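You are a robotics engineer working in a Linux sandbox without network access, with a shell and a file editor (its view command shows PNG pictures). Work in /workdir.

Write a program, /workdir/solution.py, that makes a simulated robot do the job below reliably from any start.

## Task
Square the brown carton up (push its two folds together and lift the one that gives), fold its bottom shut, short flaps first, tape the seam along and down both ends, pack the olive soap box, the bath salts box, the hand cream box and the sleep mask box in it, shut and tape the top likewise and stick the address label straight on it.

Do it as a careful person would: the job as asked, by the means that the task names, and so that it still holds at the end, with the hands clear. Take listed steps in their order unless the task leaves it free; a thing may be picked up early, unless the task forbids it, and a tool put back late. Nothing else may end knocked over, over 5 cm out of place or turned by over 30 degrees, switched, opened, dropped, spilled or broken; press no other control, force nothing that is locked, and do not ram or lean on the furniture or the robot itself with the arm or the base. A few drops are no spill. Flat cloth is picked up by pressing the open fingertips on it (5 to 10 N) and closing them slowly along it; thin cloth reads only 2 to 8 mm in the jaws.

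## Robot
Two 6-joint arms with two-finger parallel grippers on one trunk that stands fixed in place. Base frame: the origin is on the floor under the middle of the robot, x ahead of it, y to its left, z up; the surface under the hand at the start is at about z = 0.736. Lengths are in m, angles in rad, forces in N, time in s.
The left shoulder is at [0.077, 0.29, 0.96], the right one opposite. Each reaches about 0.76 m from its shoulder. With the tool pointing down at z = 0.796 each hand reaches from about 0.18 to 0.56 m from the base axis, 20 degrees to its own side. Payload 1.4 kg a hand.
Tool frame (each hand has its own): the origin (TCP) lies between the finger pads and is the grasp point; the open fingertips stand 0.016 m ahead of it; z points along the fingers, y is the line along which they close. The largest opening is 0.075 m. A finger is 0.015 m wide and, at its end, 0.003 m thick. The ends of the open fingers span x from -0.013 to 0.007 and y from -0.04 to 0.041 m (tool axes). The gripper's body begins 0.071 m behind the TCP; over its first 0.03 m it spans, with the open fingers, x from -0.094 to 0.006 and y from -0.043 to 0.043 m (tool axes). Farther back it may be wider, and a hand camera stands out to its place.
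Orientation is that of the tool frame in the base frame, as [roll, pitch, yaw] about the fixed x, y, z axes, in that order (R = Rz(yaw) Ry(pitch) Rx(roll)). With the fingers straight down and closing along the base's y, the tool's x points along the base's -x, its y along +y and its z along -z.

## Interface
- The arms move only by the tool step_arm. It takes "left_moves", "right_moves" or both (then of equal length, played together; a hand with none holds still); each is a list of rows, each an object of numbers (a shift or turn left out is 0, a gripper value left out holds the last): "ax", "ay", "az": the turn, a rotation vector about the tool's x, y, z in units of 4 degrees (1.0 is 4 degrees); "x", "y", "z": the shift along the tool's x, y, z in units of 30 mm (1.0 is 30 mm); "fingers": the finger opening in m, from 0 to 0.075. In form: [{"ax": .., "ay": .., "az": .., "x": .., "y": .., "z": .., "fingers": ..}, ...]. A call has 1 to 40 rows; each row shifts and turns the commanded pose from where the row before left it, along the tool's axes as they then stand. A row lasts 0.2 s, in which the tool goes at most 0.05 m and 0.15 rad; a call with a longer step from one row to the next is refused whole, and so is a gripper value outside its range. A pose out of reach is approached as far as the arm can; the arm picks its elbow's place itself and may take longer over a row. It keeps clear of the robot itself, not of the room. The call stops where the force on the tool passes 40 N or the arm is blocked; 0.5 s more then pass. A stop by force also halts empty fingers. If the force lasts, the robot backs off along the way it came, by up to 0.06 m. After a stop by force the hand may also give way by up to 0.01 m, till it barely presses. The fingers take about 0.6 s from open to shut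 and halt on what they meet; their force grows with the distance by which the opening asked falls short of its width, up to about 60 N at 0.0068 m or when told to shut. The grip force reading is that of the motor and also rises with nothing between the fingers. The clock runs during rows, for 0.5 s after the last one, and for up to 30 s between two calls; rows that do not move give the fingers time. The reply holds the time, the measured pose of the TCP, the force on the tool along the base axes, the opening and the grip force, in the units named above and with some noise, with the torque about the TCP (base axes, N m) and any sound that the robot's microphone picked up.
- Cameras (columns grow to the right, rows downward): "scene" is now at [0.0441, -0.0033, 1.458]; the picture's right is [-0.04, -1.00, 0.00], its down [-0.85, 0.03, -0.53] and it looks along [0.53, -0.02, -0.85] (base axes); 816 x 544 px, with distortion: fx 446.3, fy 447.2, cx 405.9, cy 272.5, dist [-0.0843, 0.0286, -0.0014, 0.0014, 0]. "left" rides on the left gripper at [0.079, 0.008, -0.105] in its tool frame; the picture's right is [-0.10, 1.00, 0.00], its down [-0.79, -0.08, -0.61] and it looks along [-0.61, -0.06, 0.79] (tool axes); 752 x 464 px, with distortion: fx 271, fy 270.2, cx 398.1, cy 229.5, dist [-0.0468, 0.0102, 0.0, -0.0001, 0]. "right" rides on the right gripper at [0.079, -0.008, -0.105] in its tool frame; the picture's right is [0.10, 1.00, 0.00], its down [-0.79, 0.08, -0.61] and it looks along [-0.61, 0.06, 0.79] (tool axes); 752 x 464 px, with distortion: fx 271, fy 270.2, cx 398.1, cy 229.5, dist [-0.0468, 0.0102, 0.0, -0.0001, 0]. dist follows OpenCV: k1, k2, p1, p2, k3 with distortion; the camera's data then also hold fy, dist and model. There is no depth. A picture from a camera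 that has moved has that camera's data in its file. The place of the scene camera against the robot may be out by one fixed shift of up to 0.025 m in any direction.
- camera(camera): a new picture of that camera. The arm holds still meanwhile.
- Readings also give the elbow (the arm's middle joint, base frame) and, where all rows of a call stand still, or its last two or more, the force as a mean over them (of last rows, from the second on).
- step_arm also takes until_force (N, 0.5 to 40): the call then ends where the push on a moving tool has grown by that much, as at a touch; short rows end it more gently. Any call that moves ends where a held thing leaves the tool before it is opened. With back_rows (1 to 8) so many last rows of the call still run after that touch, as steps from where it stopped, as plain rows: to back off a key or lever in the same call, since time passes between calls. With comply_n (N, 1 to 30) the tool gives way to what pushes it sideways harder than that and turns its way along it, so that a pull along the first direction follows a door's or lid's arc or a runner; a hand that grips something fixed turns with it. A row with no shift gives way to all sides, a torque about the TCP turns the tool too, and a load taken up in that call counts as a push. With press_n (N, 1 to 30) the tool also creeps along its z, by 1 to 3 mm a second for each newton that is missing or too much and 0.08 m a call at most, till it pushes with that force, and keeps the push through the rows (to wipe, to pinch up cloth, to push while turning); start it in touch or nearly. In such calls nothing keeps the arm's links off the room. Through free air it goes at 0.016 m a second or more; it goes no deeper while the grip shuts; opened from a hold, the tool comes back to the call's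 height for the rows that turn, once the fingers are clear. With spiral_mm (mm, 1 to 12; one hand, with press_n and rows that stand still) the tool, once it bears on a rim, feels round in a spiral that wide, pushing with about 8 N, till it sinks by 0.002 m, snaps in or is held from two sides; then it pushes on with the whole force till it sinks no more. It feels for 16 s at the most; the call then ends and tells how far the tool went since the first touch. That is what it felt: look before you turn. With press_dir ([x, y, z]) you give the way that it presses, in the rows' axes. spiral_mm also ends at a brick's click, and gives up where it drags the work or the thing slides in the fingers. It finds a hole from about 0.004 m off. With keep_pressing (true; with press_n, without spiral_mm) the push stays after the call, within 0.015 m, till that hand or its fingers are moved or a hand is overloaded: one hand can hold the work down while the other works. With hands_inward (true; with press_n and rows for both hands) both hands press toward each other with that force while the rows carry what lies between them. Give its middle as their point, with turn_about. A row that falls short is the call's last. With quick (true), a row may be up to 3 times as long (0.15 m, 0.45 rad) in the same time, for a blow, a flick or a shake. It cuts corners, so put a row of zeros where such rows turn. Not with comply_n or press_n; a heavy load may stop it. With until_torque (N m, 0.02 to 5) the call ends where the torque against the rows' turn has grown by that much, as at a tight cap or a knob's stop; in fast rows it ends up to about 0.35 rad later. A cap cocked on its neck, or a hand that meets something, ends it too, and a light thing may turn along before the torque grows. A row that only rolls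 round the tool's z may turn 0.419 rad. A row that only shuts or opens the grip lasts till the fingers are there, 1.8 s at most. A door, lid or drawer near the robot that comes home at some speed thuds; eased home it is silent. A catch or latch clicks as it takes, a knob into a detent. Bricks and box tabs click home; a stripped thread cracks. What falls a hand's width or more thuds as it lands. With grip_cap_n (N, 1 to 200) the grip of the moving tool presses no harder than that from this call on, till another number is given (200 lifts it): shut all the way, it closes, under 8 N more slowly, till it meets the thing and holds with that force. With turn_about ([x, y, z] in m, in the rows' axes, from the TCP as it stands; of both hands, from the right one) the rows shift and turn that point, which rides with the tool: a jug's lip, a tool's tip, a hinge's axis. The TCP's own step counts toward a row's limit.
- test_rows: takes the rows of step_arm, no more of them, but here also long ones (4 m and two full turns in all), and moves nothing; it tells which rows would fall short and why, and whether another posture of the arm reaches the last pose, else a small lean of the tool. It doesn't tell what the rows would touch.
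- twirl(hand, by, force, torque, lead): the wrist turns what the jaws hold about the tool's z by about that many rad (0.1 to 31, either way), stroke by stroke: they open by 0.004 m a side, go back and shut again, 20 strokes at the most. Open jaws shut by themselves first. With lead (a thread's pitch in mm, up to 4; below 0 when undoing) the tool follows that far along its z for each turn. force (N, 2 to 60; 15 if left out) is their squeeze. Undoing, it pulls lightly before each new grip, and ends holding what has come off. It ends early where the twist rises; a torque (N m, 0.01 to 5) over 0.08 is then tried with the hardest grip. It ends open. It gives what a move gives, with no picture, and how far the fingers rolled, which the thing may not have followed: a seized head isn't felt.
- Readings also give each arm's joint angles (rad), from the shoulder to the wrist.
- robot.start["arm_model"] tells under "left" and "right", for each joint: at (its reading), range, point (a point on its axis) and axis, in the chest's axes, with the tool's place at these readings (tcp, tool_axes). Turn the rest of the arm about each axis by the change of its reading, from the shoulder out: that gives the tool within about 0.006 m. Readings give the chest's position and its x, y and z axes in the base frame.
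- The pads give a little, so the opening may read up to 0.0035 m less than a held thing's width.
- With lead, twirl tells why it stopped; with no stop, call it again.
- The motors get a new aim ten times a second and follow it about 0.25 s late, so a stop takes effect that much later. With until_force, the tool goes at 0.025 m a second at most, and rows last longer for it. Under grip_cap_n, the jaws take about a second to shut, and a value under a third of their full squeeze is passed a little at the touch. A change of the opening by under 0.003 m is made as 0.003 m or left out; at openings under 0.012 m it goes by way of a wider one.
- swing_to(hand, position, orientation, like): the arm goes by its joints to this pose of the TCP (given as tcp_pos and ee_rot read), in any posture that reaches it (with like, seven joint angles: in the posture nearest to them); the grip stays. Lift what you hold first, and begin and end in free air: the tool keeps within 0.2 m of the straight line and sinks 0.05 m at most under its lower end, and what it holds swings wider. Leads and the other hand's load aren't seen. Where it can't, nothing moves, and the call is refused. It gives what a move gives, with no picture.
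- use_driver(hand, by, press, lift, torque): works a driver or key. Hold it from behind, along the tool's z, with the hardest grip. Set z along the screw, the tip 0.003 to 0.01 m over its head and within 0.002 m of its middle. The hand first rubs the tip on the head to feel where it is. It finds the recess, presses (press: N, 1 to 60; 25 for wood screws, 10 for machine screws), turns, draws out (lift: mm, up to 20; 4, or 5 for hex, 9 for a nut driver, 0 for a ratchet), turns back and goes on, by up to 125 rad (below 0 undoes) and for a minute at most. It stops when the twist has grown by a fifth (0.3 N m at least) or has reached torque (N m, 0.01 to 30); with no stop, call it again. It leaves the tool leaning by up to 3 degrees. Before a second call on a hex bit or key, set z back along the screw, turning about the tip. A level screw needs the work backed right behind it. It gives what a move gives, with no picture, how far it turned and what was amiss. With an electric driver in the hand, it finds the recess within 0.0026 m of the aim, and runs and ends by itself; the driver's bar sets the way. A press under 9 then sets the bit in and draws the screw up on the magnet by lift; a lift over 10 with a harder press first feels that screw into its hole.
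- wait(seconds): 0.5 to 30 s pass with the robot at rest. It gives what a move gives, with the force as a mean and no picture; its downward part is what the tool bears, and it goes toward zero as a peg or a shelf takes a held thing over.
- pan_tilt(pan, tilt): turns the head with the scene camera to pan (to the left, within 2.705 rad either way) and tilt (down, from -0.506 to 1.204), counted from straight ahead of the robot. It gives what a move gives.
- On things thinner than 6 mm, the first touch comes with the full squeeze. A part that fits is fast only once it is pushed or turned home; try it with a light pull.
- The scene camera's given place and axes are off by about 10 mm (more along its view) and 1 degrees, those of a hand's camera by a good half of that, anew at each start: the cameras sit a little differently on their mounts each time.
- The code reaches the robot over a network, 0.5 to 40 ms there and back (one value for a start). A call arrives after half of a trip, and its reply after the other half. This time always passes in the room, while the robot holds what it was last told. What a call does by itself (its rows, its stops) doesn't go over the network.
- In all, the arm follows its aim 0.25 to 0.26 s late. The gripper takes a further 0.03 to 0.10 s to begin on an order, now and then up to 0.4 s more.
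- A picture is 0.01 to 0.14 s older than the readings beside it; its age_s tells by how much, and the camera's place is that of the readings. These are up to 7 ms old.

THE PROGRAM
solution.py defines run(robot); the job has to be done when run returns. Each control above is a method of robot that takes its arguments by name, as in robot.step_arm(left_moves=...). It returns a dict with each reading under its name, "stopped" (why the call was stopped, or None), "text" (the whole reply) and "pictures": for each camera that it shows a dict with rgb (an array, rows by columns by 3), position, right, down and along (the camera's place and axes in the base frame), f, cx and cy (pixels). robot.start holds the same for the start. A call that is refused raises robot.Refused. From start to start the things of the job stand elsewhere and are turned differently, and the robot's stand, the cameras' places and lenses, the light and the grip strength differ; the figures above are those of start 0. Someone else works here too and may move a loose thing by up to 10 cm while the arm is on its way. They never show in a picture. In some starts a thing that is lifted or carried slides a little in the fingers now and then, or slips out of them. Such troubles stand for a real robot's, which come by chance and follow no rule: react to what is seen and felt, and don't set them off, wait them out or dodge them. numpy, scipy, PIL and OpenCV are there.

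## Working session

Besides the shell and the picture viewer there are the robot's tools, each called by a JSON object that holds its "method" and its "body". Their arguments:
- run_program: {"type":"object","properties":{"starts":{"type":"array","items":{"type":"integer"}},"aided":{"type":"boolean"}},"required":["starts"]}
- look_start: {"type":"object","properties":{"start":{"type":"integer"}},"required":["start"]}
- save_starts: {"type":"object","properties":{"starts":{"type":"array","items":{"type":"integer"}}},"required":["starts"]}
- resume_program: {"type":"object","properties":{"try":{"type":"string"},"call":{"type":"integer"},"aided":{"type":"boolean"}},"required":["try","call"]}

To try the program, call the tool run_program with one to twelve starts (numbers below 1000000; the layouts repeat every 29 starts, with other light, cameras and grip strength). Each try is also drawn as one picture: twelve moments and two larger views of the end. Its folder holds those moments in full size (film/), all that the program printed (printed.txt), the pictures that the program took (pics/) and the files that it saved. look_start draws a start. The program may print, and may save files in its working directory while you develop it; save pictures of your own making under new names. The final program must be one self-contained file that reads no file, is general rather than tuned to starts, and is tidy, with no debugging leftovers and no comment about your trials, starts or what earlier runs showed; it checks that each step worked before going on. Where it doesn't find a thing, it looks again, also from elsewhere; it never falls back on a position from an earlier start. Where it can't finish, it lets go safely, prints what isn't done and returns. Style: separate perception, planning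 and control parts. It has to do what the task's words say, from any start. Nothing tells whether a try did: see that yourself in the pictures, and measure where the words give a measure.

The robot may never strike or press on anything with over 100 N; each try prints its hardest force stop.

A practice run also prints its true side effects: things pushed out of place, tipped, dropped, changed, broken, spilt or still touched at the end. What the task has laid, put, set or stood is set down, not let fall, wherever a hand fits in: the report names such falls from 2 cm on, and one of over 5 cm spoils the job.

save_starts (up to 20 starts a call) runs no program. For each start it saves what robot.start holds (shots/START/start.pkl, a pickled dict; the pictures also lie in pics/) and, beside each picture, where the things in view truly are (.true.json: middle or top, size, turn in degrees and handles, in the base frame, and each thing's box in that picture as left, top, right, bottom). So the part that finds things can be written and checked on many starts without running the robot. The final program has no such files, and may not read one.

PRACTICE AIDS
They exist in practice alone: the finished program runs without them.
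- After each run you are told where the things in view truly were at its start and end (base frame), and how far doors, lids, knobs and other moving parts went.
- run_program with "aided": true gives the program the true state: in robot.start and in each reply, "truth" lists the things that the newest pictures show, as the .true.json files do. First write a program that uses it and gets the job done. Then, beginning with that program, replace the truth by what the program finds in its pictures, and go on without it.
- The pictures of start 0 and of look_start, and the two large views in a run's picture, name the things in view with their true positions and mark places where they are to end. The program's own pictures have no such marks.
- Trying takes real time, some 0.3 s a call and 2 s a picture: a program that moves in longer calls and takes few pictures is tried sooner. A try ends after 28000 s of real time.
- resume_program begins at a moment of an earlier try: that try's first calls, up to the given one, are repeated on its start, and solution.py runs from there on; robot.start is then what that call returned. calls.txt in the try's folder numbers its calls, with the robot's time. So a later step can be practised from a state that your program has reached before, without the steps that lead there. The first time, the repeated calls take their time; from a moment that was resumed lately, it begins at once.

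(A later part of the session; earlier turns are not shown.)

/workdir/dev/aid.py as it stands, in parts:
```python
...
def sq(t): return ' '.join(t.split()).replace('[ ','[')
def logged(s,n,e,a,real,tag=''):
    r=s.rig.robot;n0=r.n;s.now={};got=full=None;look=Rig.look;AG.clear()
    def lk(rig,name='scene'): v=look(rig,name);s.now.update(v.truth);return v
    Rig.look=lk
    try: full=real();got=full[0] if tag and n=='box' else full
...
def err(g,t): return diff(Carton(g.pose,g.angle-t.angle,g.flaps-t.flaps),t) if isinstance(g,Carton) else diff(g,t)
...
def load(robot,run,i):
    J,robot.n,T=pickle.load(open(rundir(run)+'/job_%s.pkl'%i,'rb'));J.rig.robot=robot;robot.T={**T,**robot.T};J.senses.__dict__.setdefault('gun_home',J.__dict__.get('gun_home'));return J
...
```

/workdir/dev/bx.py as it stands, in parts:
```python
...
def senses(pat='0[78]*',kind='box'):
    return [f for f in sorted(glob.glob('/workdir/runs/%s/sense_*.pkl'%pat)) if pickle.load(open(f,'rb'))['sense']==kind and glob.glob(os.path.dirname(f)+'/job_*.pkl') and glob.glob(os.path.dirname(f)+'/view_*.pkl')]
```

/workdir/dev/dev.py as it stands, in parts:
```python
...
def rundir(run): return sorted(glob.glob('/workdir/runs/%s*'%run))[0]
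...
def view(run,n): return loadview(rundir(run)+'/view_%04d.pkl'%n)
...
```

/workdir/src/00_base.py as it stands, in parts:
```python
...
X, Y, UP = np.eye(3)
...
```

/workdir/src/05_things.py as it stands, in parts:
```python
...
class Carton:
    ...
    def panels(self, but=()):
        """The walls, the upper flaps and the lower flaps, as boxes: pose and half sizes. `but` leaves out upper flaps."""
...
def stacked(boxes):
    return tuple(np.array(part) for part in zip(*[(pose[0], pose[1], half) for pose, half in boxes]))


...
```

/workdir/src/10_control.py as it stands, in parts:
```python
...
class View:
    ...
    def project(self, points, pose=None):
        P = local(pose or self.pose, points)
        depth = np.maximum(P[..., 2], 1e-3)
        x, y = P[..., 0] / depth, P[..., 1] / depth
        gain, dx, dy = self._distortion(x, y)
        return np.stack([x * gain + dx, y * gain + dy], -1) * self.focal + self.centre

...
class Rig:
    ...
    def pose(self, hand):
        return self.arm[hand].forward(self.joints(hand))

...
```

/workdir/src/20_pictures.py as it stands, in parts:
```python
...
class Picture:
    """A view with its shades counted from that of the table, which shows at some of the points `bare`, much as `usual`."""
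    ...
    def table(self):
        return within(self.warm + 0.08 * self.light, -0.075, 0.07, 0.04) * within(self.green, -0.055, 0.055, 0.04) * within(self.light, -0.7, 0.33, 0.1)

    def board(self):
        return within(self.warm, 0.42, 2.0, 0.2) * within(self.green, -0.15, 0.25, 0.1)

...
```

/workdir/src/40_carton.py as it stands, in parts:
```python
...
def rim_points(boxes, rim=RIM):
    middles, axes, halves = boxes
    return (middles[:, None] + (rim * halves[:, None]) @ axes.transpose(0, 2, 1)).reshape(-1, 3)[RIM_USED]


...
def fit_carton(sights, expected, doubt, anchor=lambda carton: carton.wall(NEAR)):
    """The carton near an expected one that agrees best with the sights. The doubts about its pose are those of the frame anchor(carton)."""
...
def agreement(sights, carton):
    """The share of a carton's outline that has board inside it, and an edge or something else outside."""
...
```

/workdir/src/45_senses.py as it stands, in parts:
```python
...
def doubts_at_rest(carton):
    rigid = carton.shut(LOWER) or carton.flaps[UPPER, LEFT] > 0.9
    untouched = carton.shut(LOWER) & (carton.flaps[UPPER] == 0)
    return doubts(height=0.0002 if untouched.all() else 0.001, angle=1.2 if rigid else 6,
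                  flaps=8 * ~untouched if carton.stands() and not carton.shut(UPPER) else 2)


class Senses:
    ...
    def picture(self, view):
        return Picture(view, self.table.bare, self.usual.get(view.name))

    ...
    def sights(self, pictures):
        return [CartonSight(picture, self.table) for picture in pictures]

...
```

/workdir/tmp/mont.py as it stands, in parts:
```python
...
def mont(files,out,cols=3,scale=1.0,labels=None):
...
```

```bash
cd /workdir && cat dev/aid.py && cat dev/tr.sh && cat dev/v.py | head -50
```

```text
"runs Job steps with logging; truth senses where asked"
import warnings;warnings.simplefilter("ignore")
from feas import *
class Truth(Senses):
    "logs the senses against the truth; saves the pictures for offline work"
    USE=set();G=None
    def true_carton(s,e):
        for g in (e,e.inverted()):
            c=true_carton(s.now,g);c=c.at(compose(s.G,c.pose));c=c if g is e else c.inverted()
            if c.pose[1][:,2]@e.pose[1][:,2]>-.3: break
        return c
    def true(s,n,e,*a):
        if n in('carton','hanging'): return s.true_carton(e)
        if n=='gun': p=compose(s.G,tpose(s.now['red tape gun']));return vec(*p[0][:2],e[0][2]),p[1]
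        if n=='label': p=compose(s.G,tpose(s.now['address label']));y0=heading(e[1][:,0]);return p[0],rot_z(y0+wrap(heading(p[1][:,1])-y0,np.pi))
        if n=='box':
            t=s.now[a[0]];p=compose(s.G,tpose(t));y=heading(p[1][:,int(t['size'][1]>t['size'][0])]);y0=heading(e[1][:,0]);return p[0],rot_z(y0+wrap(y-y0,np.pi))
        if n=='gun_grip':
            g=s.now['red tape gun'];P=compose(s.rig.pose('right'),invert(e));c=local(P,place(s.G,g['centre']));d=c-local(P,place(s.G,g['handles'][0]))
            return compose(invert((c,rot_y(-np.arctan2(d[2],d[0])))),e)
def diff(a,e):
    if isinstance(a,Carton): return '%s th%.0f up%s lo%s'%(diff(a.pose,e.pose),deg(a.angle),*np.round(deg(a.flaps)).astype(int))
    return 'd%s r%s'%(np.round(local(e,a[0])*1000).astype(int),np.round(deg(turn_of(e[1].T@a[1]))).astype(int))
def sq(t): return ' '.join(t.split()).replace('[ ','[')
def logged(s,n,e,a,real,tag=''):
    r=s.rig.robot;n0=r.n;s.now={};got=full=None;look=Rig.look;AG.clear()
    def lk(rig,name='scene'): v=look(rig,name);s.now.update(v.truth);return v
    Rig.look=lk
    try: full=real();got=full[0] if tag and n=='box' else full
    except Unfinished as x:
        if n not in s.USE or tag: raise
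        print('   sense',n,'failed:',x)
    finally:
        Rig.look=look
        try: t=s.true(n,got or e,*a) if s.now and s.G else None
        except (KeyError,AttributeError) as x: t=None
        pickle.dump(dict(sense=n,find=bool(tag),expected=e,details=a,true=t,got=got,views=(n0+1,r.n),usual=s.usual),open('sense_%04d.pkl'%r.n,'wb'))
        big=got is None or (t is not None and worst_err(got,t)>.008)
        line=sq('#%d %s%s %s'%(r.n,tag,n,diff(got or t or e,e))+(' FAILED' if got is None else ' ERR '+err(got,t) if t is not None else '')+(' ag%.2f'%AG[-1] if AG else ''))
        with open('trace.txt','a') as f: print(line,file=f)
        if big or LOUD: print(line)
    return t if n in s.USE and t is not None and not tag else full
LOUD=[];AG=[]
_ag=sol.agreement
def ag(*a): AG.append(_ag(*a));return AG[-1]
sol.agreement=ag
_ts=sol.tape_shares
def ts(*a): r=_ts(*a);print('tape shares',[None if x is None else round(float(x),2) for x in r]);return r
sol.tape_shares=ts
def worst_err(g,t): return .6*norm(rim_points(stacked(g.panels()))-rim_points(stacked(t.panels())),axis=1)[:160].max() if isinstance(g,Carton) else np.dot(apart(g,t),(1,.05))
def wrapsense(n): setattr(Truth,n,lambda s,e,*a:logged(s,n,e,a,lambda:getattr(Senses,n)(s,e,*a)))
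def err(g,t): return diff(Carton(g.pose,g.angle-t.angle,g.flaps-t.flaps),t) if isinstance(g,Carton) else diff(g,t)
for n in('carton','hanging','gun','gun_grip','box','label','held_label'): wrapsense(n)
_find=Bench.find
def find(J,name,finder,*places):
    J.rest();n,e={'carton':('carton',J.carton),'tape gun':('gun',J.gun),'label':('label',J.label)}.get(name) or (('box',J.goods[name][0]) if name in GOODS else ('label',finder.keywords['guess']))
    return logged(J.senses,n,e,(name,),lambda:_find(J,name,finder,*places),'find ')
Bench.find=find
_perf=Job.perform
def perform(s,p):
    if not s.rig.load['left'].source or 1: save(s,'c%d'%s.rig.robot.n,True)
    print('> #%d'%s.rig.robot.n,p.manoeuvre.func.__name__,brief(result(p)),worst(p) if p.ease()<.001 else '');return _perf(s,p)
Job.perform=perform
_call=Rig.call
def call(s,name,**kw):
    "trace of each move to trace.txt"
    r=_call(s,name,**kw)
    if name=='step_arm':
        import traceback
        w=next(('%s:%d'%(fr.name,fr.lineno) for fr in traceback.extract_stack()[::-1] if ('60_moves' in fr.filename or '80_job' in fr.filename) and fr.name!='roll'),'')
        T=s.robot.now;t=''
        try: c=true_carton(T);t='C%s y%.0f z%s th%.0f %s'%(np.round(c.pose[0]*1000).astype(int),deg(heading(c.pose[1][:,0])),np.round(c.pose[1][:,2],2),deg(c.angle),np.round(deg(c.flaps)).astype(int).ravel())
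        except Exception: c=None
        with open('trace.txt','a') as f: print(sq('#%d %s %s %s'%(s.robot.n,w,' '.join('%s lag%s P%s w%.1f'%(h[0],np.round(s.lag(h)*1000).astype(int),np.round(s.push(h)).astype(int),s.width(h)*1000) for h in HANDS if h+'_moves' in kw),t)),file=f)
        with open('trace.pkl','ab') as f: pickle.dump(dict(n=s.robot.n,where=w,T=T,aim=dict(s.aim),pose={h:s.pose(h) for h in HANDS},w={h:s.width(h) for h in HANDS},load=dict(s.load),text=r['text'],t=r.get('t')),f)
    return r
Rig.call=call
def save(J,i,quiet=False):
    r=J.rig.robot;J.rig.robot=None;J.rig.reading={k:v for k,v in J.rig.reading.items() if k!='pictures'}
    pickle.dump((J,r.n,r.T),open('job_%s.pkl'%i,'wb'));J.rig.robot=r
    if not quiet: print('== step',i,'at call',r.n,'t %.0f cpu %.0f'%(J.rig.reading['t'],time.process_time()))
def load(robot,run,i):
    J,robot.n,T=pickle.load(open(rundir(run)+'/job_%s.pkl'%i,'rb'));J.rig.robot=robot;robot.T={**T,**robot.T};J.senses.__dict__.setdefault('gun_home',J.__dict__.get('gun_home'));return J
def quiet():
    "everything goes to log.txt; only troubles are printed"
    import builtins;P=builtins.print
    def pr(*a,**k):
        if 'file' in k: return P(*a,**k)
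        t=' '.join(map(str,a))
        with open('log.txt','a') as f: P(t,file=f)
        if t.startswith(('Trouble','UNFIN','The label')): P(t[:130])
    builtins.print=pr
def steps(J,first=0,last=99,attempts=2):
    sol.ATTEMPTS=attempts
    for i,(n,f) in list(enumerate(J.steps()))[first:last+1]:
        if not J.carry_out(n,f):
            for c in CAMERAS: J.rig.look(c)
            save(J,'end');break
        if i==0 and J.rig.robot.T:
            from data import gauge
            J.senses.G=gauge(flat_of(J.carton),J.rig.robot.T)
        save(J,i+1)
    return J
def fresh(robot): rig=Rig(robot);return Job(rig,Truth(rig))
def quick(robot):
    "a Job as after the survey, from the stored world of this start (0..28)"
    from data import gauge,raw
    s=int(os.getcwd().split('start')[-1]);r0,f,B,g,l,tb,bases=world(s);rig=Rig(robot);rig.arm,rig.mount=r0.arm,r0.mount
    for h in HANDS: rig.anchor(h)
    rig.turn_head(-0.2,1.0)
    J=Job(rig,Truth(rig));J.table,J.carton,J.goods,J.gun,J.label=tb,lying(f,rad(2)),B,g,l;J.senses.table=tb;J.senses.G=gauge(f,raw(s)[3]);J.senses.usual=bases if isinstance(bases,dict) else {}
    J.rest();return J
#!/bin/bash
# tr.sh run from to
awk -F'[# ]' -v a=$2 -v b=$3 '$2>=a&&$2<=b' $(ls -d /workdir/runs/$1* | head -1)/trace.txt | sed 's/ z\[-\?[01]\..*th/ th/; s/\[0 0 0 0 0 0 0 0\]//; s/ lag//g' | cut -c1-170
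from dev import *
import argparse
ap=argparse.ArgumentParser();ap.add_argument('run',nargs='?');ap.add_argument('-s',default=':');ap.add_argument('-c',type=int,default=4);ap.add_argument('-z',type=float,default=1);ap.add_argument('--hz',type=float);ap.add_argument('--crop',default='250,60,750,440');ap.add_argument('--hcrop');ap.add_argument('-n');ap.add_argument('-k');ap.add_argument('--noflip',action='store_true')
a=ap.parse_args()
run=a.run or sorted(os.listdir('/workdir/runs'))[-1]
fs=sorted(glob.glob(rundir(run)+'/view_*.pkl'))
if a.k: fs=[f for f in fs if any((lambda r:int(r[0])<=int(f[-8:-4])<=int(r[-1]))(k.split('-')) for k in a.k.split(','))]
V=[loadview(f) for f in fs]
if a.n: V=[v for v in V if v.name in a.n.split(',')]
V=eval('V[%s]'%a.s);ims=[]
for v in V:
    im=bgr(v);cr=a.crop if v.name=='scene' else a.hcrop;z=a.z if v.name=='scene' else (a.hz or a.z*(1 if a.hcrop else .665))
    if cr: x0,y0,x1,y1=map(int,cr.split(','));im=im[y0:y1,x0:x1]
    if v.name!='scene' and not a.noflip: im=im[::-1,::-1]
    ims.append(cv2.resize(im,None,fx=z,fy=z,interpolation=cv2.INTER_CUBIC if z>1 else cv2.INTER_AREA))
mont(ims,'/workdir/tmp/m0.png',min(a.c,len(ims)),1,[v.n for v in V])
```

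```bash
cd /workdir && cat src/45_senses.py && bash dev/tr.sh 110_start125 425 445; rm -f tmp/m0.png; python3 dev/v.py 110_start125 -k 438-441 -c 2 --crop 200,60,750,500 -z 1.3
```

```text
# ======================================================================================
# Perception: looking at the work
# ======================================================================================

CAMERAS = ("scene",) + HANDS


def near(seen, expected, name):
    """A pose that was seen, unless the thing has been moved."""
    if np.max(np.divide(apart(found(seen, name), expected), (0.035, 0.3))) > 1:
        raise Unfinished("the %s is not where it was" % name)
    return seen


def doubts_at_rest(carton):
    rigid = carton.shut(LOWER) or carton.flaps[UPPER, LEFT] > 0.9
    untouched = carton.shut(LOWER) & (carton.flaps[UPPER] == 0)
    return doubts(height=0.0002 if untouched.all() else 0.001, angle=1.2 if rigid else 6,
                  flaps=8 * ~untouched if carton.stands() and not carton.shut(UPPER) else 2)


class Senses:
    """Takes pictures and finds in them how a thing differs from what is expected of it."""

    def __init__(self, rig):
        self.rig, self.table, self.usual, self.gun_home = rig, None, {}, None

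    def picture(self, view):
        return Picture(view, self.table.bare, self.usual.get(view.name))

    def pictures(self, *cameras):
        cameras = cameras or [camera for camera in CAMERAS if camera == "scene" or not len(self.rig.load[camera].balls)]
        return [self.picture(self.rig.look(camera)) for camera in cameras]

    def sights(self, pictures):
        return [CartonSight(picture, self.table) for picture in pictures]

    def lags(self, expected):
        """Where the hands are, less where they were aimed."""
        return {hand: self.rig.lag(hand) for hand in expected}

    def carton(self, expected):
        """The carton on the table."""
        sights = self.sights(self.pictures())
        carton = fit_carton(sights, expected, doubts_at_rest(expected))
        near(carton.wall(NEAR) if agreement(sights, carton) > 0.45 else None, expected.wall(NEAR), "carton")
        return carton

    def hanging(self, expected):
        """The carton as it hangs by its left flap."""
        sights = self.sights(self.pictures("scene", "left"))
        carton = fit_carton(sights, expected, doubts(0.006, 0.006, 6, 6, 10, (1, 1, 1, 6)), lambda carton: carton.flap(LEFT))
        return found(carton if agreement(sights, carton) > 0.5 else None, "carton in the hand")

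    def gun(self, expected):
        """The tape gun, about to be taken; where it lies the first time is its home."""
        gun = near(find_gun(self.pictures("scene", "right"), self.table), expected, "tape gun")
        self.gun_home = self.gun_home or gun
        return gun

    def gun_grip(self, expected):
        return found(find_gun_grip(self.pictures(*CAMERAS), self.rig.pose("right"), expected), "tape gun in the hand")

    def box(self, expected, name, half, hand, may_be_hidden=False):
        box = find_goods(name, self.pictures("scene", hand), self.table, (expected, half), False)
        return expected if may_be_hidden and not box else near(found(box, name)[0], expected, name)

    def label(self, expected):
        return near(fit_label(self.pictures("scene", "left"), expected), expected, "label")

    def held_label(self, expected):
        return fit_label(self.pictures("scene"), expected, (0.004, 0.004, 0.004, 0.1)) or expected

    def calibrate(self, views, flat):
        """Find the robot's errors from views of the flat carton, and give that's true pose."""
        own = [[view for view in views if view.name == hand] for hand in HANDS]
        tips = [(mine[0], pixels) for mine, pixels in zip(own, map(find_fingertips, own)) if pixels is not None]
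        for reaches in ((50, 50, 35, 20, 10, 5, 3, 3), (10, 5, 3, 3)):
            sightings = [pair for pair in ((view, sight_flat_carton(view, flat, reaches)) for view in views) if pair[1]]
            if min(sum(view.name == hand for view, _ in sightings) for hand in HANDS) < 4:
                raise Unfinished("the hands' cameras do not see the flat carton")
            flat, misfit = calibrate(self.rig, flat, sightings, tips)
            for view in views:
                self.rig.correct(view)
        self.rig.aim = {hand: self.rig.pose(hand) for hand in HANDS}
        if misfit > 6:
            raise Unfinished("the views of the flat carton do not agree")
        return flat
#425 find box d[1 -2 0] r[0 0 3] ERR d[0 -3 0] r[0 0 3]
#426 pick_box:647 r[-4 -2 -2] P[1 0 1] w70.1 C[370 -209 801] y-95 th89 [90 90 0 90 1 0 0 0]
#427 pick_box:647 r[2 2 -3] P[0 0 2] w70.1 C[370 -209 801] y-95 th89 [90 90 0 90 1 0 0 0]
#428 pick_box:647 r[0 1 1] P[0 0 1] w70.1 C[370 -209 801] y-95 th89 [90 90 0 90 1 0 0 0]
#430 box d[-1 2 0] r[0 0 -3] ERR d[-1 -2 0] r[0 0 0]
#431 pick_box:651 r[2 2 2] P[0 0 1] w70.1 C[370 -209 801] y-95 th89 [90 90 90 90 1 0 0 0]
#432 pick_box:651 r[-1 -2 -3] P[1 0 3] w70.1 C[370 -209 801] y-95 th89 [90 90 90 90 1 0 0 0]
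#433 pick_box:651 r[-1 1 0] P[1 0 2] w70.1 C[370 -209 801] y-95 th89 [90 90 90 90 1 0 0 0]
#434 pick_box:652 r[1 2 4] P[0 0 1] w70.1 C[370 -209 801] y-95 th89 [90 90 90 90 1 0 0 0]
#435 pick_box:653 r[5 3 2] P[0 0 1] w46.8 C[370 -209 801] y-95 th89 [90 90 90 90 1 0 0 0]
#436 pick_box:655 r[1 0 4] P[0 0 0] w46.8 C[370 -209 801] y-95 th89 [90 90 90 90 1 0 0 0]
#437 put_box:668 r[0 1 -1] P[-1 -1 1] w46.8 C[370 -209 801] y-95 th89 [90 0 90 90 1 0 0 0]
#438 put_box:668 r[-2 0 -1] P[-1 0 1] w46.8 C[370 -209 801] y-95 th89 [90 0 90 90 1 0 0 0]
#439 put_box:668 r[2 -1 3] P[0 0 0] w46.8 C[370 -209 801] y-95 th89 [90 0 90 90 1 0 0 0]
#441 carton d[-3 -6 0] r[0 0 0] th91 up[0 0 1 0] lo[90 90 90 90] FAILED ag0.44
#442 perform:158 l[2 -1 1] P[-1 1 0] w0.0 r[0 0 0] P[0 0 0] w46.8 C[370 -209 801] y-95 th89 [90 0 90 90 1 0 0 0]
#443 back_off:823 r[-2 1 -3] P[-1 -1 1] w46.8 C[370 -209 801] y-95 th89 [90 0 90 90 1 0 0 0]
#444 put_back:829 r[-2 0 -2] P[0 0 1] w46.8 C[370 -209 801] y-95 th89 [90 90 90 90 1 0 0 0]
#445 put_back:829 r[1 0 -1] P[0 0 2] w46.8 C[370 -209 801] y-95 th89 [90 90 90 90 1 0 0 0]
```

View /workdir/tmp/m0.png

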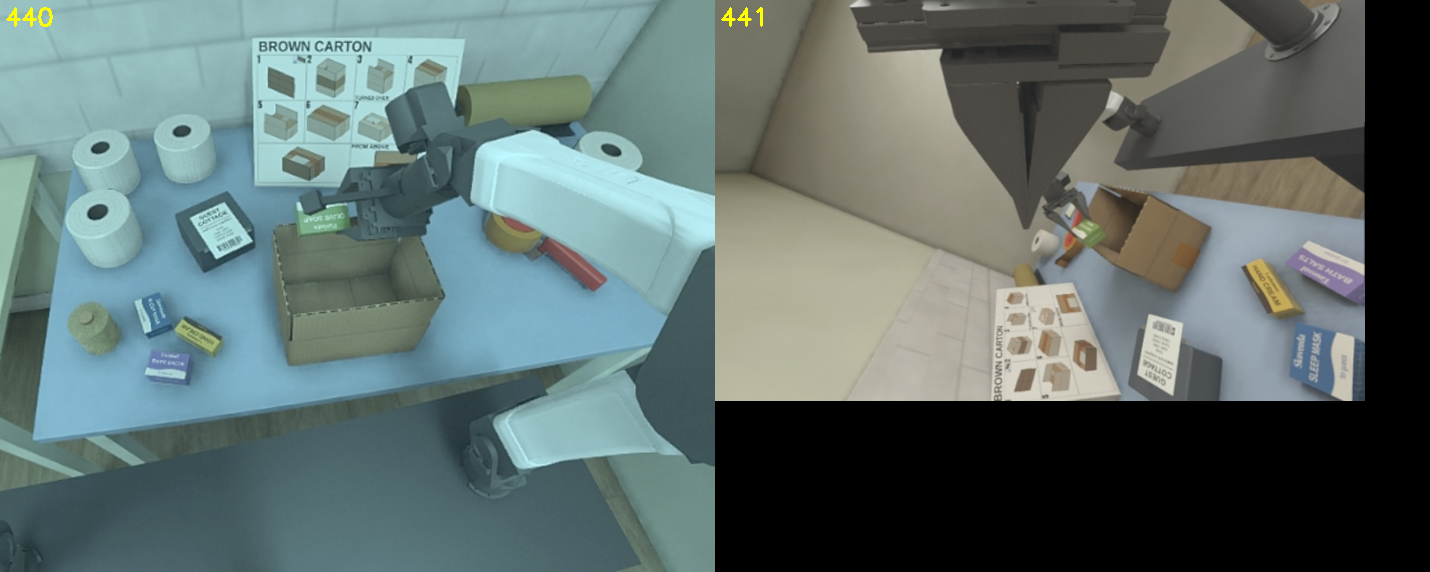

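```bash
cd /workdir && cat src/20_pictures.py && cat dev/dev.py | head -70 && ls tmp/*.py | tr '\n' ' '
```

```text
# ======================================================================================
# Perception: colours, the table and what stands on it
# ======================================================================================

def sample(image, pixels):
    """An image's values at pixels of any shape."""
    flat = np.clip(np.reshape(pixels, (-1, 2)), -10, 1e4).astype(np.float32)
    padded = np.zeros((len(flat) // 256 * 256 + 256, 2), np.float32)
    padded[:len(flat)] = flat
    values = cv2.remap(image, padded.reshape(-1, 256, 2), None, cv2.INTER_LINEAR, borderValue=0)
    return values.reshape((-1,) + image.shape[2:])[:len(flat)].reshape(np.shape(pixels)[:-1] + image.shape[2:])


def log_colours(view, blur=0.7):
    return np.log(cv2.GaussianBlur(view.rgb.astype(np.float32), (0, 0), blur) + 6)


def shades(view, blur=0.9):
    """Brightness, warmth and greenness of each pixel, on a log scale, so that a colour cast only shifts them."""
    return log_colours(view, blur) @ np.float32([(1 / 3, 1, -0.5), (1 / 3, 0, 1), (1 / 3, -1, -0.5)])


def within(values, low, high, soft):
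    """1 between two bounds and 0 outside, with slopes that wide."""
    return np.clip(np.minimum(values - low, high - values) / soft + 0.5, 0, 1).astype(np.float32)


def coarse_rays(view):
    """The rays through every fourth pixel of a picture."""
    rows, columns = view.rgb.shape[:2]
    rays = view.rays(np.stack(np.meshgrid(np.arange(1.5, columns, 4), np.arange(1.5, rows, 4)), -1))
    return rays / norm(rays, axis=-1, keepdims=True)


def unhidden(view):
    """1 where a picture shows the room and not the arms."""
    rays = coarse_rays(view)
    mask = np.ones(rays.shape[:2], np.float32)
    for hand, (centres, radii) in view.balls.items():
        first = len(hand_balls(0)) if hand == view.name else 0
        to = centres[first:] - view.pose[0]
        mask *= (rays @ to.T < np.sqrt(np.maximum(np.sum(to ** 2, 1) - (radii[first:] + 0.006) ** 2, 0))).all(-1)
    mask = cv2.resize(mask, view.rgb.shape[1::-1], interpolation=cv2.INTER_NEAREST)
    if view.name != "scene":
        pose, width = view.hands[view.name], view.widths[view.name]
        body = [(x, y, z) for x in (-0.09, 0.004) for y in (-0.05, 0.05) for z in (-0.09, -0.066)]
        parts = [body] + [[(x, s * (width / 2 + y), z) for x, y, z in (
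            (0.012, -0.005, 0.022), (0.012, 0.011, 0.022), (0.0, 0.042, -0.06), (0.0, -0.005, -0.07),
            (-0.08, -0.005, -0.07), (-0.015, -0.005, 0.016))] for s in (-1, 1)]
        for part in parts:
            corners = np.clip(view.project(place(pose, part)), -2000, 2000).astype(np.int32)
            cv2.fillConvexPoly(mask, cv2.convexHull(corners), 0)
    mask[:3] = mask[-3:] = mask[:, :3] = mask[:, -3:] = 0
    return mask


def plan_grid(pitch, height):
    """Points of a level grid over all that the arms reach."""
    x, y = np.meshgrid(np.arange(0.1, 1.0, pitch), np.arange(-1.0, 0.7, pitch), indexing="ij")
    return np.stack([x, y, np.full_like(x, height)], -1)


def coolest_common(values):
    """Of some shades, the coolest that is common: that of the table top."""
    bins = np.arange(-1.5, 1.5, 0.02)
    counts = ndimage.gaussian_filter1d(np.histogram(values[:, 1], bins)[0].astype(float), 2)
    peaks = (counts == ndimage.maximum_filter1d(counts, 5)) & (counts > 0.25 * counts.max())
    return np.median(values[np.abs(values[:, 1] - bins[peaks.argmax()]) < 0.1], 0)


class Picture:
    """A view with its shades counted from that of the table, which shows at some of the points `bare`, much as `usual`."""

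    def __init__(self, view, bare, usual=None):
        self.view, self.open, plain = view, unhidden(view), shades(view)
        pixels = view.project(bare)
        values = sample(plain, pixels)[sample(self.open, pixels) > 0.99]
        values = values if usual is None else values[(np.abs(values - usual) < (0.3, 0.07, 0.04)).all(1)]
        self.base = coolest_common(values) if len(values) > 40 else np.zeros(3) if usual is None else usual
        self.light, self.warm, self.green = np.moveaxis(plain - np.float32(self.base), -1, 0).copy()

    def table(self):
        return within(self.warm + 0.08 * self.light, -0.075, 0.07, 0.04) * within(self.green, -0.055, 0.055, 0.04) * within(self.light, -0.7, 0.33, 0.1)

    def board(self):
        return within(self.warm, 0.42, 2.0, 0.2) * within(self.green, -0.15, 0.25, 0.1)

    def white(self):
        return within(self.warm, 0.1, 0.4, 0.05) * within(self.green, -0.09, 0.09, 0.04) * within(self.light, 0.1, 3.0, 0.2)

    def dark(self):
        return within(self.warm, 0.05, 0.25, 0.04) * within(self.green, -0.09, 0.09, 0.04) * within(self.light, -3.0, -0.3, 0.15)

    def red(self):
        return within(self.warm, 0.5, 4.0, 0.2) * within(self.green, -2.0, -0.15, 0.1)

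    def orange(self):
        return within(self.warm, 0.88, 4.0, 0.15) * within(self.green, -0.15, 2.0, 0.1)

    def print_of(self, name):
        """1 where the main colour of one of the goods shows."""
        warm, green = self.warm, self.green
        margins = ((green - 0.12, green - 0.33 * warm - 0.02),
                   (-0.11 - green, 0.3 - warm, -green + 0.5 * warm - 0.05),
                   (green + 0.25 * warm + 0.2 * np.clip(self.light, 0, 0.3) - 0.335, green - 0.41 * warm + 0.27, 0.33 * warm - green),
                   (-0.1 - warm, green - 0.5 * warm + 0.03))[GOODS.index(name)]
        return within(np.min(margins, 0), 0.0, 9.0, 0.03)


class Table:
    """The table top's height and outline, and the room that is taken by whatever stands on it."""

    CELL, LEVELS = 0.01, 30

    def __init__(self, picture, height):
        self.height, self.cells = height, plan_grid(self.CELL, height)
        seen = sample(picture.table() * picture.open, picture.view.project(self.cells)) > 0.5
        labels, _ = ndimage.label(ndimage.binary_opening(seen, np.ones((3, 3))))
        sizes = np.bincount(labels.ravel(), minlength=2)
        sizes[0] = 0
        top = (sizes > max(150, sizes.max() / 8))[labels]
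        if not top.any():
            raise Unfinished("the table is not in sight")
        self.bare = self.cells[top]
        self.outline = ConvexHull(self.bare[:, :2]).equations
        self.carve([picture])

    def inset(self, points):
        """How far inside the table's outline points are."""
        return -(np.asarray(points)[..., :2] @ self.outline[:, :2].T + self.outline[:, 2]).max(-1)

    def carve(self, pictures, known=()):
        """Find the room taken by things other than the known boxes.

        Wherever a camera sees through to the table or to a low known thing nothing is, and nothing floats above that."""
        behind = np.maximum.accumulate(self.inset(self.cells) > 0.03, 0)
        for pose, half in known:
            behind &= (np.abs(local(pose, self.cells)) - half)[..., :2].max(-1) > 0.015
        points = self.cells[behind][:, None] + np.outer(np.arange(self.LEVELS) + 0.8, self.CELL * UP)
        empty = np.zeros(points.shape[:2], bool)
        for picture in pictures:
            clear, low = np.float32(picture.table() > 0.5), 0 * picture.open
            for pose, half in known:
                if half[2] < 0.025 and local(picture.view.pose, corners((pose, half)))[:, 2].min() > 0.03:
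                    cv2.fillConvexPoly(low, cv2.convexHull(np.int32(picture.view.project(corners((pose, half + 0.006))))), 1)
            pixels = picture.view.project(points)
            empty |= sample(cv2.erode(clear * picture.open, np.ones((5, 5))), pixels) > 0.5
            empty[:, 7:] |= sample(cv2.erode((clear + low) * picture.open, np.ones((5, 5))), pixels[:, 7:]) > 0.5
        self.heights = np.zeros(behind.shape, int)
        self.heights[behind] = np.minimum.accumulate(~empty, 1).sum(1)
        self.heights = ndimage.grey_opening(self.heights, (2, 2))
        air = np.arange(self.LEVELS + 12) >= self.heights[..., None]
        self.distances = (ndimage.distance_transform_edt(air) - ndimage.distance_transform_edt(~air) - air) * self.CELL

    def clearance(self, points):
        """How far points are from the unknown things."""
        return ndimage.map_coordinates(self.distances, ((points - self.cells[0, 0]) / self.CELL - 0.8 * UP).T, order=1, mode="nearest")
import os;os.environ['OPENBLAS_NUM_THREADS']='1'
"dev helpers: all of src plus logging, truth, snapshots"
import sys,pickle,os,glob,types
sys.path.insert(0,'/workdir/dev');sys.path.insert(0,'/workdir/tmp')
_m=types.ModuleType('sol');sys.modules['sol']=_m
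for _f in sorted(glob.glob('/workdir/src/*.py')): exec(compile(open(_f).read(),_f,'exec'),_m.__dict__)
from sol import *
import sol
from mont import mont
np.set_printoptions(precision=4,suppress=True,linewidth=190)
class Spy:
    def __init__(s,robot): s.robot=robot;s.start=robot.start;s.Refused=robot.Refused;s.n=0;s.T={};s.now={};s.note(robot.start)
    def note(s,r):
        s.now={t['name']:t for t in r.get('truth') or []};s.T.update(s.now)
    def __getattr__(s,name):
        def f(**kw):
            s.n+=1;r=getattr(s.robot,name)(**kw);s.note(r)
            ex=[l for l in r['text'].split('\n') if not l.startswith(('t:','left_','right_','chest','head','taken','stops so far')) and 'joints allow' not in l]
            if ex: print('  #%d'%s.n,' | '.join(ex)[:300])
            return r
        return f
_look=Rig.look
def look(s,name='scene'):
    v=_look(s,name);v.truth=dict(s.robot.now);v.n=s.robot.n;v.aim=dict(s.aim)
    d=dict(v.__dict__);pickle.dump(d,open('view_%04d.pkl'%s.robot.n,'wb'));return v
Rig.look=look
def show(rig,*hands,tag=''):
    print('#%d %s'%(rig.robot.n,tag),' | '.join('%s %s lag%s a%s P%s w%.1f'%(h[0],np.round(rig.where(h),3),np.round(rig.lag(h)*1000).astype(int),np.round(deg(turn_of(rig.pose(h)[1]@rig.aim[h][1].T))).astype(int),np.round(rig.push(h)).astype(int),rig.width(h)*1000) for h in hands or HANDS))
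def state(rig,cam='scene',extra=()):
    T=rig.look(cam).truth if cam else rig.robot.now
    c=T.get('brown carton',{})
    print('   #%d CARTON'%rig.robot.n,c.get('centre'),c.get('yaw'),c.get('tilt'),' '.join('%s=%g'%(''.join(w[0] for w in k.split()[2:]),v['now']) for k,v in sorted(T.items()) if 'now' in v and abs(v['now'])>.5),*[(k,T[k]['centre'],T[k]['yaw'],T[k]['tilt']) for k in extra if k in T])
    return T
def snap(rig,name,obj=None):
    r=rig.robot;rig.robot=None;rd=rig.reading;rig.reading={k:v for k,v in rd.items() if k!='pictures'}
    pickle.dump((rig,obj,r.n,r.T),open('snap_%s.pkl'%name,'wb'));rig.robot=r;print('SNAP',name,'call',r.n)
def rundir(run): return sorted(glob.glob('/workdir/runs/%s*'%run))[0]
def restore(robot,run,name):
    rig,obj,n,T=pickle.load(open(rundir(run)+'/snap_%s.pkl'%name,'rb'));rig.robot=robot;robot.n=n;rig.load={h:l if isinstance(l,Load) else Load() for h,l in rig.load.items()};robot.T={**T,**robot.T};return rig,obj
def loadview(f):
    v=View.__new__(View);v.__dict__.update(pickle.load(open(f,'rb')));return v
def views(run): return [loadview(f) for f in sorted(glob.glob(rundir(run)+'/view_*.pkl'))]
def view(run,n): return loadview(rundir(run)+'/view_%04d.pkl'%n)
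def bgr(v,g=.75): return (255*(v.rgb[:,:,::-1]/255.)**g).astype(np.uint8).copy()
def out(im): cv2.imwrite('/workdir/tmp/m0.png',im)
def true_flat(T):
    c=T['brown carton inside'];R=rot_z(rad(c['yaw']));p=np.array(c['top'])+R@[.08,.0443,0];p[2]=c['top'][2]-.084;return p,R
def tpose(t): return vec(*t['centre']),rot_z(rad(t['yaw']))
WN=['front','right','back','left']
def true_carton(T,guess=None,quiet=True):
    "Carton (UPPER = named bottom) from the truth entries"
    ang=[rad(T['brown carton %s wall'%n]['now']) if n!='back' else np.pi-rad(T['brown carton back wall']['now']) for n in WN[1:] if 'brown carton %s wall'%n in T]
    c=Carton((np.zeros(3),np.eye(3)),ang[0] if ang else (guess.angle if guess else SQUARE),None if guess is None else guess.flaps);A=[];B=[]
    names=['brown carton']+['brown carton %s wall'%n for n in WN[1:]]+['brown carton %s %s flap'%(n,e) for e in('bottom','top') for n in WN]
    for i,n in enumerate(names[4:]):
        if n in T: c.flaps[i//4,i%4]=rad(T[n]['now'])
    def fit():
        A=[];B=[]
        for i,(n,p) in enumerate(zip(names,c.panels())):
            if n in T:
                A.append(p[0][0]);B.append(T[n]['centre'])
                if i>=4: A.append(c.flap(i%4,i//4-1)[0]);B.append(T[n]['pivot'])
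        A=np.array(A);B=np.array(B)
        if len(A)<3: return None,None
        R=Rotation.align_vectors(B-B.mean(0),A-A.mean(0))[0].as_matrix();P=(B.mean(0)-R@A.mean(0),R)
        return P,place(P,A)-B
    P,e=fit()
    if P is None: return guess
    if not ang:
        def f(x): c.angle=x[0];return fit()[1].ravel()
tmp/a.py tmp/a1.py tmp/a2.py tmp/a3.py tmp/a4.py tmp/a5.py tmp/a6.py tmp/a7.py tmp/air.py tmp/b1.py tmp/b2.py tmp/b3.py tmp/b4.py tmp/b5.py tmp/c1.py tmp/c2.py tmp/c3.py tmp/c4.py tmp/c5.py tmp/c6.py tmp/c7.py tmp/c8.py tmp/cal.py tmp/cal2.py tmp/cal3.py tmp/cal4.py tmp/carve.py tmp/col.py tmp/d1.py tmp/d17.py tmp/d2.py tmp/d3.py tmp/d33.py tmp/d38.py tmp/d4.py tmp/d5.py tmp/dev_old.py tmp/e.py tmp/f1.py tmp/f2.py tmp/g.py tmp/g1.py tmp/g2.py tmp/g3.py tmp/gg.py tmp/guard.py tmp/gunreach.py tmp/gunv.py tmp/hm.py tmp/j1.py tmp/k.py tmp/k1.py tmp/k2.py tmp/kin0.py tmp/l1.py tmp/l2.py tmp/l3.py tmp/l4.py tmp/lay.py tmp/mont.py tmp/o1.py tmp/o2.py tmp/ov.py tmp/p.py tmp/p1.py tmp/pb.py tmp/pick.py tmp/q1.py tmp/q2.py tmp/q3.py tmp/q4.py tmp/red.py tmp/ro.py tmp/roll.py tmp/roll2.py tmp/s1.py tmp/shape.py tmp/shape2.py tmp/stat.py tmp/summ.py tmp/t.py tmp/t1.py tmp/t2.py tmp/t3.py tmp/t4.py tmp/tp.py tmp/tp2.py tmp/tp3.py tmp/tp4.py tmp/tp5.py tmp/u.py tmp/w1.py tmp/w2.py tmp/w3.py tmp/watch.py tmp/z.py 
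```

```bash
cd /workdir && cat > tmp/h1.py <<'E'
import sys;sys.path.insert(0,'/workdir/dev')
from aid import *
run=sys.argv[1];J=pickle.load(open(rundir(run)+'/job_1.pkl','rb'))[0]
ims=[];print('usual',J.senses.usual)
for n in map(int,sys.argv[2].split(',')):
    v=view(run,n);p=J.senses.picture(v);q=Picture(v,J.table.bare)
    print(n,v.name,'base',p.base,'free',q.base)
    ims+=[bgr(v),np.uint8(255*np.dstack([p.open*.5,p.board(),p.table()]))]
mont(ims,'/workdir/tmp/m0.png',2,.8)
E
rm -f tmp/m0.png; python3 tmp/h1.py 110_start125 440,441
```

```text
usual {'scene': array([ 4.8255, -0.5805,  0.1425], dtype=float32), 'left': array([ 4.9191, -0.1786,  0.0134], dtype=float32), 'right': array([ 4.8652, -0.1724, -0.0483], dtype=float32)}
440 scene base [ 4.8969 -0.5823  0.1423] free [ 4.8868 -0.5819  0.1424]
441 left base [ 4.8876 -0.1799  0.0123] free [ 4.8584 -0.1774  0.0129]
```

View /workdir/tmp/m0.png

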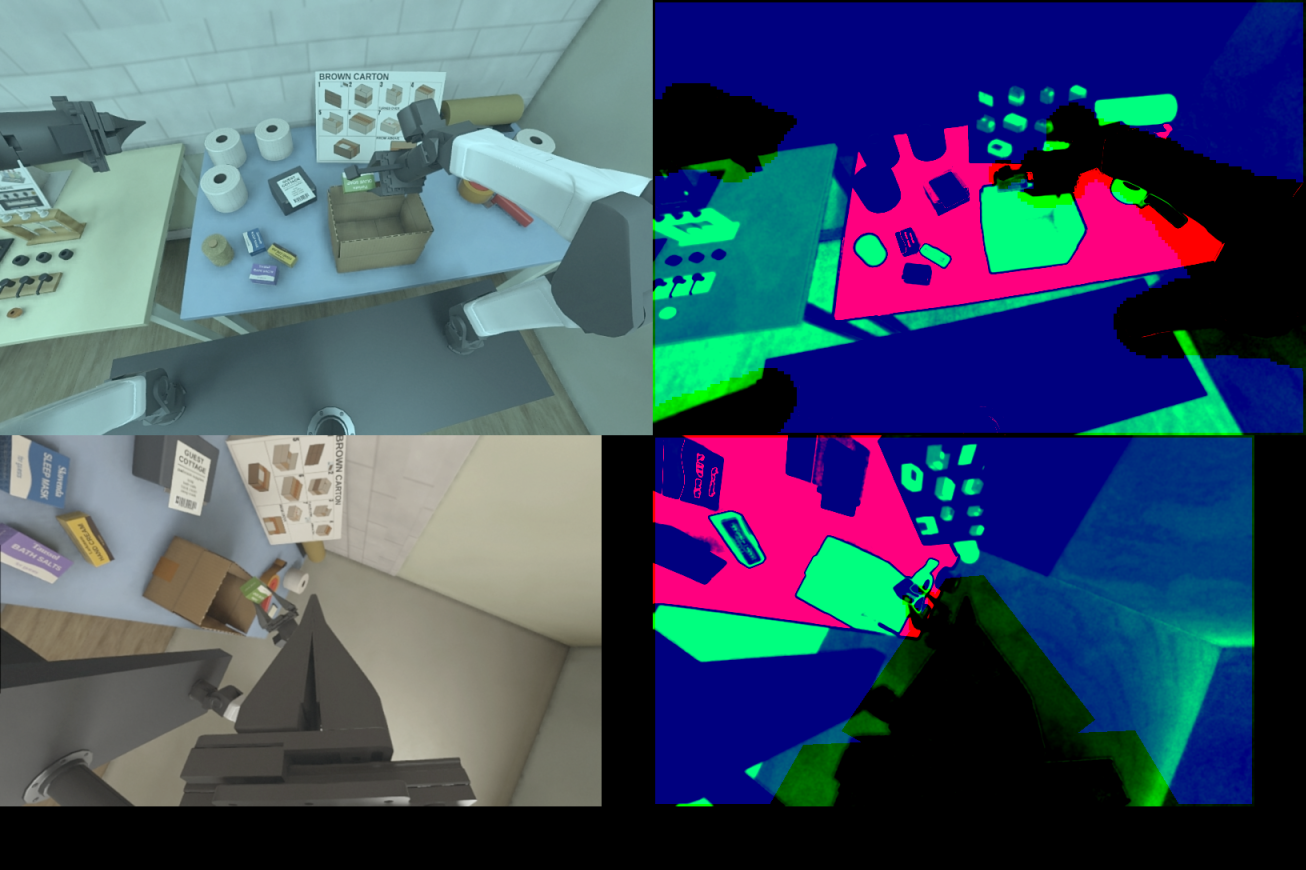

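```bash
cd /workdir && cat > tmp/h2.py <<'E'
import sys;sys.path.insert(0,'/workdir/dev')
from aid import *
run=sys.argv[1];J=pickle.load(open(rundir(run)+'/job_1.pkl','rb'))[0]
ims=[]
for n in map(int,sys.argv[2].split(',')):
    S=pickle.load(open(rundir(run)+'/sense_%04d.pkl'%n,'rb'))
    V=[view(run,k) for k in range(S['views'][0],S['views'][1]+1) if os.path.exists(rundir(run)+'/view_%04d.pkl'%k)][:3]
    P=[J.senses.picture(v) for v in V];si=J.senses.sights(P);e=S['expected'];t=S['true']
    c=fit_carton(si,e,doubts_at_rest(e))
    print(n,'fit',sq(err(c,t)),'ag',agreement(si,c),[round(agreement([s],c),2) for s in si],'true',[round(agreement([s],t),2) for s in si],'exp',[round(agreement([s],e),2) for s in si])
    for s in si:
        c1=fit_carton([s],e,doubts_at_rest(e));print('  alone',s.view.name,sq(err(c1,t)),round(agreement([s],c1),2))
    for v in V:
        im=cv2.resize(bgr(v),None,fx=3,fy=3,interpolation=cv2.INTER_CUBIC)
        for k,col in ((t,(0,255,0)),(c,(0,0,255))):
            for p in v.project(rim_points(stacked(k.panels()))): cv2.circle(im,tuple(np.int32(p*3+1)),2,col,-1)
        x,y=np.int32(v.project(t.pose[0]+.05*UP)*3);x=max(x,300);y=max(y,280);ims.append(im[y-280:y+280,x-300:x+300])
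mont(ims,'/workdir/tmp/m0.png',3,.8)
E
rm -f tmp/m0.png; python3 tmp/h2.py 110_start125 441,401; bash dev/tr.sh 110_start125 395 403;  head -12 runs/110_start125/log.txt | cut -c1-200
```

```text
441 fit d[5 9 0] r[0 0 1] th-0 up[0 0 -1 0] lo[0 0 0 0] ag 0.4404716647526139 [np.float64(0.74), np.float64(0.31)] true [np.float64(0.28), np.float64(0.77)] exp [np.float64(0.37), np.float64(0.42)]
  alone scene d[8 12 -1] r[0 0 1] th-0 up[0 0 -1 0] lo[0 0 0 0] 0.8
  alone left d[0 2 0] r[0 0 0] th0 up[0 0 -1 0] lo[0 0 0 0] 0.71
401 fit d[4 6 -1] r[0 0 0] th0 up[0 0 -1 0] lo[-2 1 -1 0] ag 0.490707406221746 [np.float64(0.68), np.float64(0.45), np.float64(0.35)] true [np.float64(0.41), np.float64(0.82), np.float64(0.85)] exp [np.float64(0.48), np.float64(0.66), np.float64(0.75)]
  alone scene d[8 10 -1] r[0 0 1] th-0 up[0 0 -1 0] lo[-2 1 -1 0] 0.84
  alone left d[0 3 -1] r[0 0 1] th0 up[0 0 -1 0] lo[-2 1 -1 0] 0.81
  alone right d[-4 1 -1] r[0 0 0] th-0 up[0 0 -1 0] lo[-2 1 -1 0] 0.84
#395 roll_over:569 l[3 1 -3] P[0 -1 0] w0.0 r[1 1 -2] P[0 -1 1] w0.0 C[370 -209 801] y-95 th89 [90 0 90 0 1 0 0 0]
#396 roll_over:569 l[1 -1 0] P[1 -1 0] w0.0 r[1 1 0] P[0 0 0] w0.0 C[370 -209 801] y-95 th89 [90 0 90 0 1 0 0 0]
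#397 rest:37 l[3 0 -3] P[-2 1 1] w0.0 C[370 -209 801] y-95 th89 [90 0 90 0 1 0 0 0]
#398 rest:37 r[-1 -1 -2] P[1 0 0] w0.0 C[370 -209 801] y-95 th89 [90 0 90 0 1 0 0 0]
#401 find carton d[3 5 0] r[-1 0 -1] th91 up[0 0 0 0] lo[90 90 90 90] ERR d[3 5 0] r[0 0 0] th-0 up[0 0 -1 0] lo[0 0 0 0] ag0.50
#402 pick_box:647 l[2 -3 -3] P[-1 0 1] w71.0 C[370 -209 801] y-95 th89 [0 90 0 0 1 0 0 0]
#403 pick_box:647 l[-2 1 0] P[0 0 1] w71.0 C[370 -209 801] y-95 th89 [0 90 0 0 1 0 0 0]
== step 1 at call 54 t 106 cpu 24
> #54 move_box (0.33 0.26 -130) 
> #89 move_box (0.38 0.05 46) 
> #111 shift_flat (0.41 -0.29 -94) 
> #137 move_gun (0.45 -0.63 20) 
> #150 open_up (0.41 -0.28 -90) 
> #183 stand_up (0.39 -0.15 -82) 
== step 2 at call 221 t 459 cpu 145
> #221 tuck (0.38 -0.15 -93) 
> #250 fold (0.42 -0.16 -55) 
#274 carton d[1 6 3] r[0 0 0] th89 up[43 84 1 74] lo[0 0 0 0] ERR d[4 5 4] r[1 0 0] th1 up[1 -1 2 -14] lo[-1 0 -1 0] ag0.60
#290 find carton d[0 -9 0] r[0 0 -2] th89 up[42 87 44 78] lo[0 0 0 0] ERR d[5 1 1] r[0 0 0] th0 up[1 0 1 -10] lo[0 0 0 0] ag0.58
```

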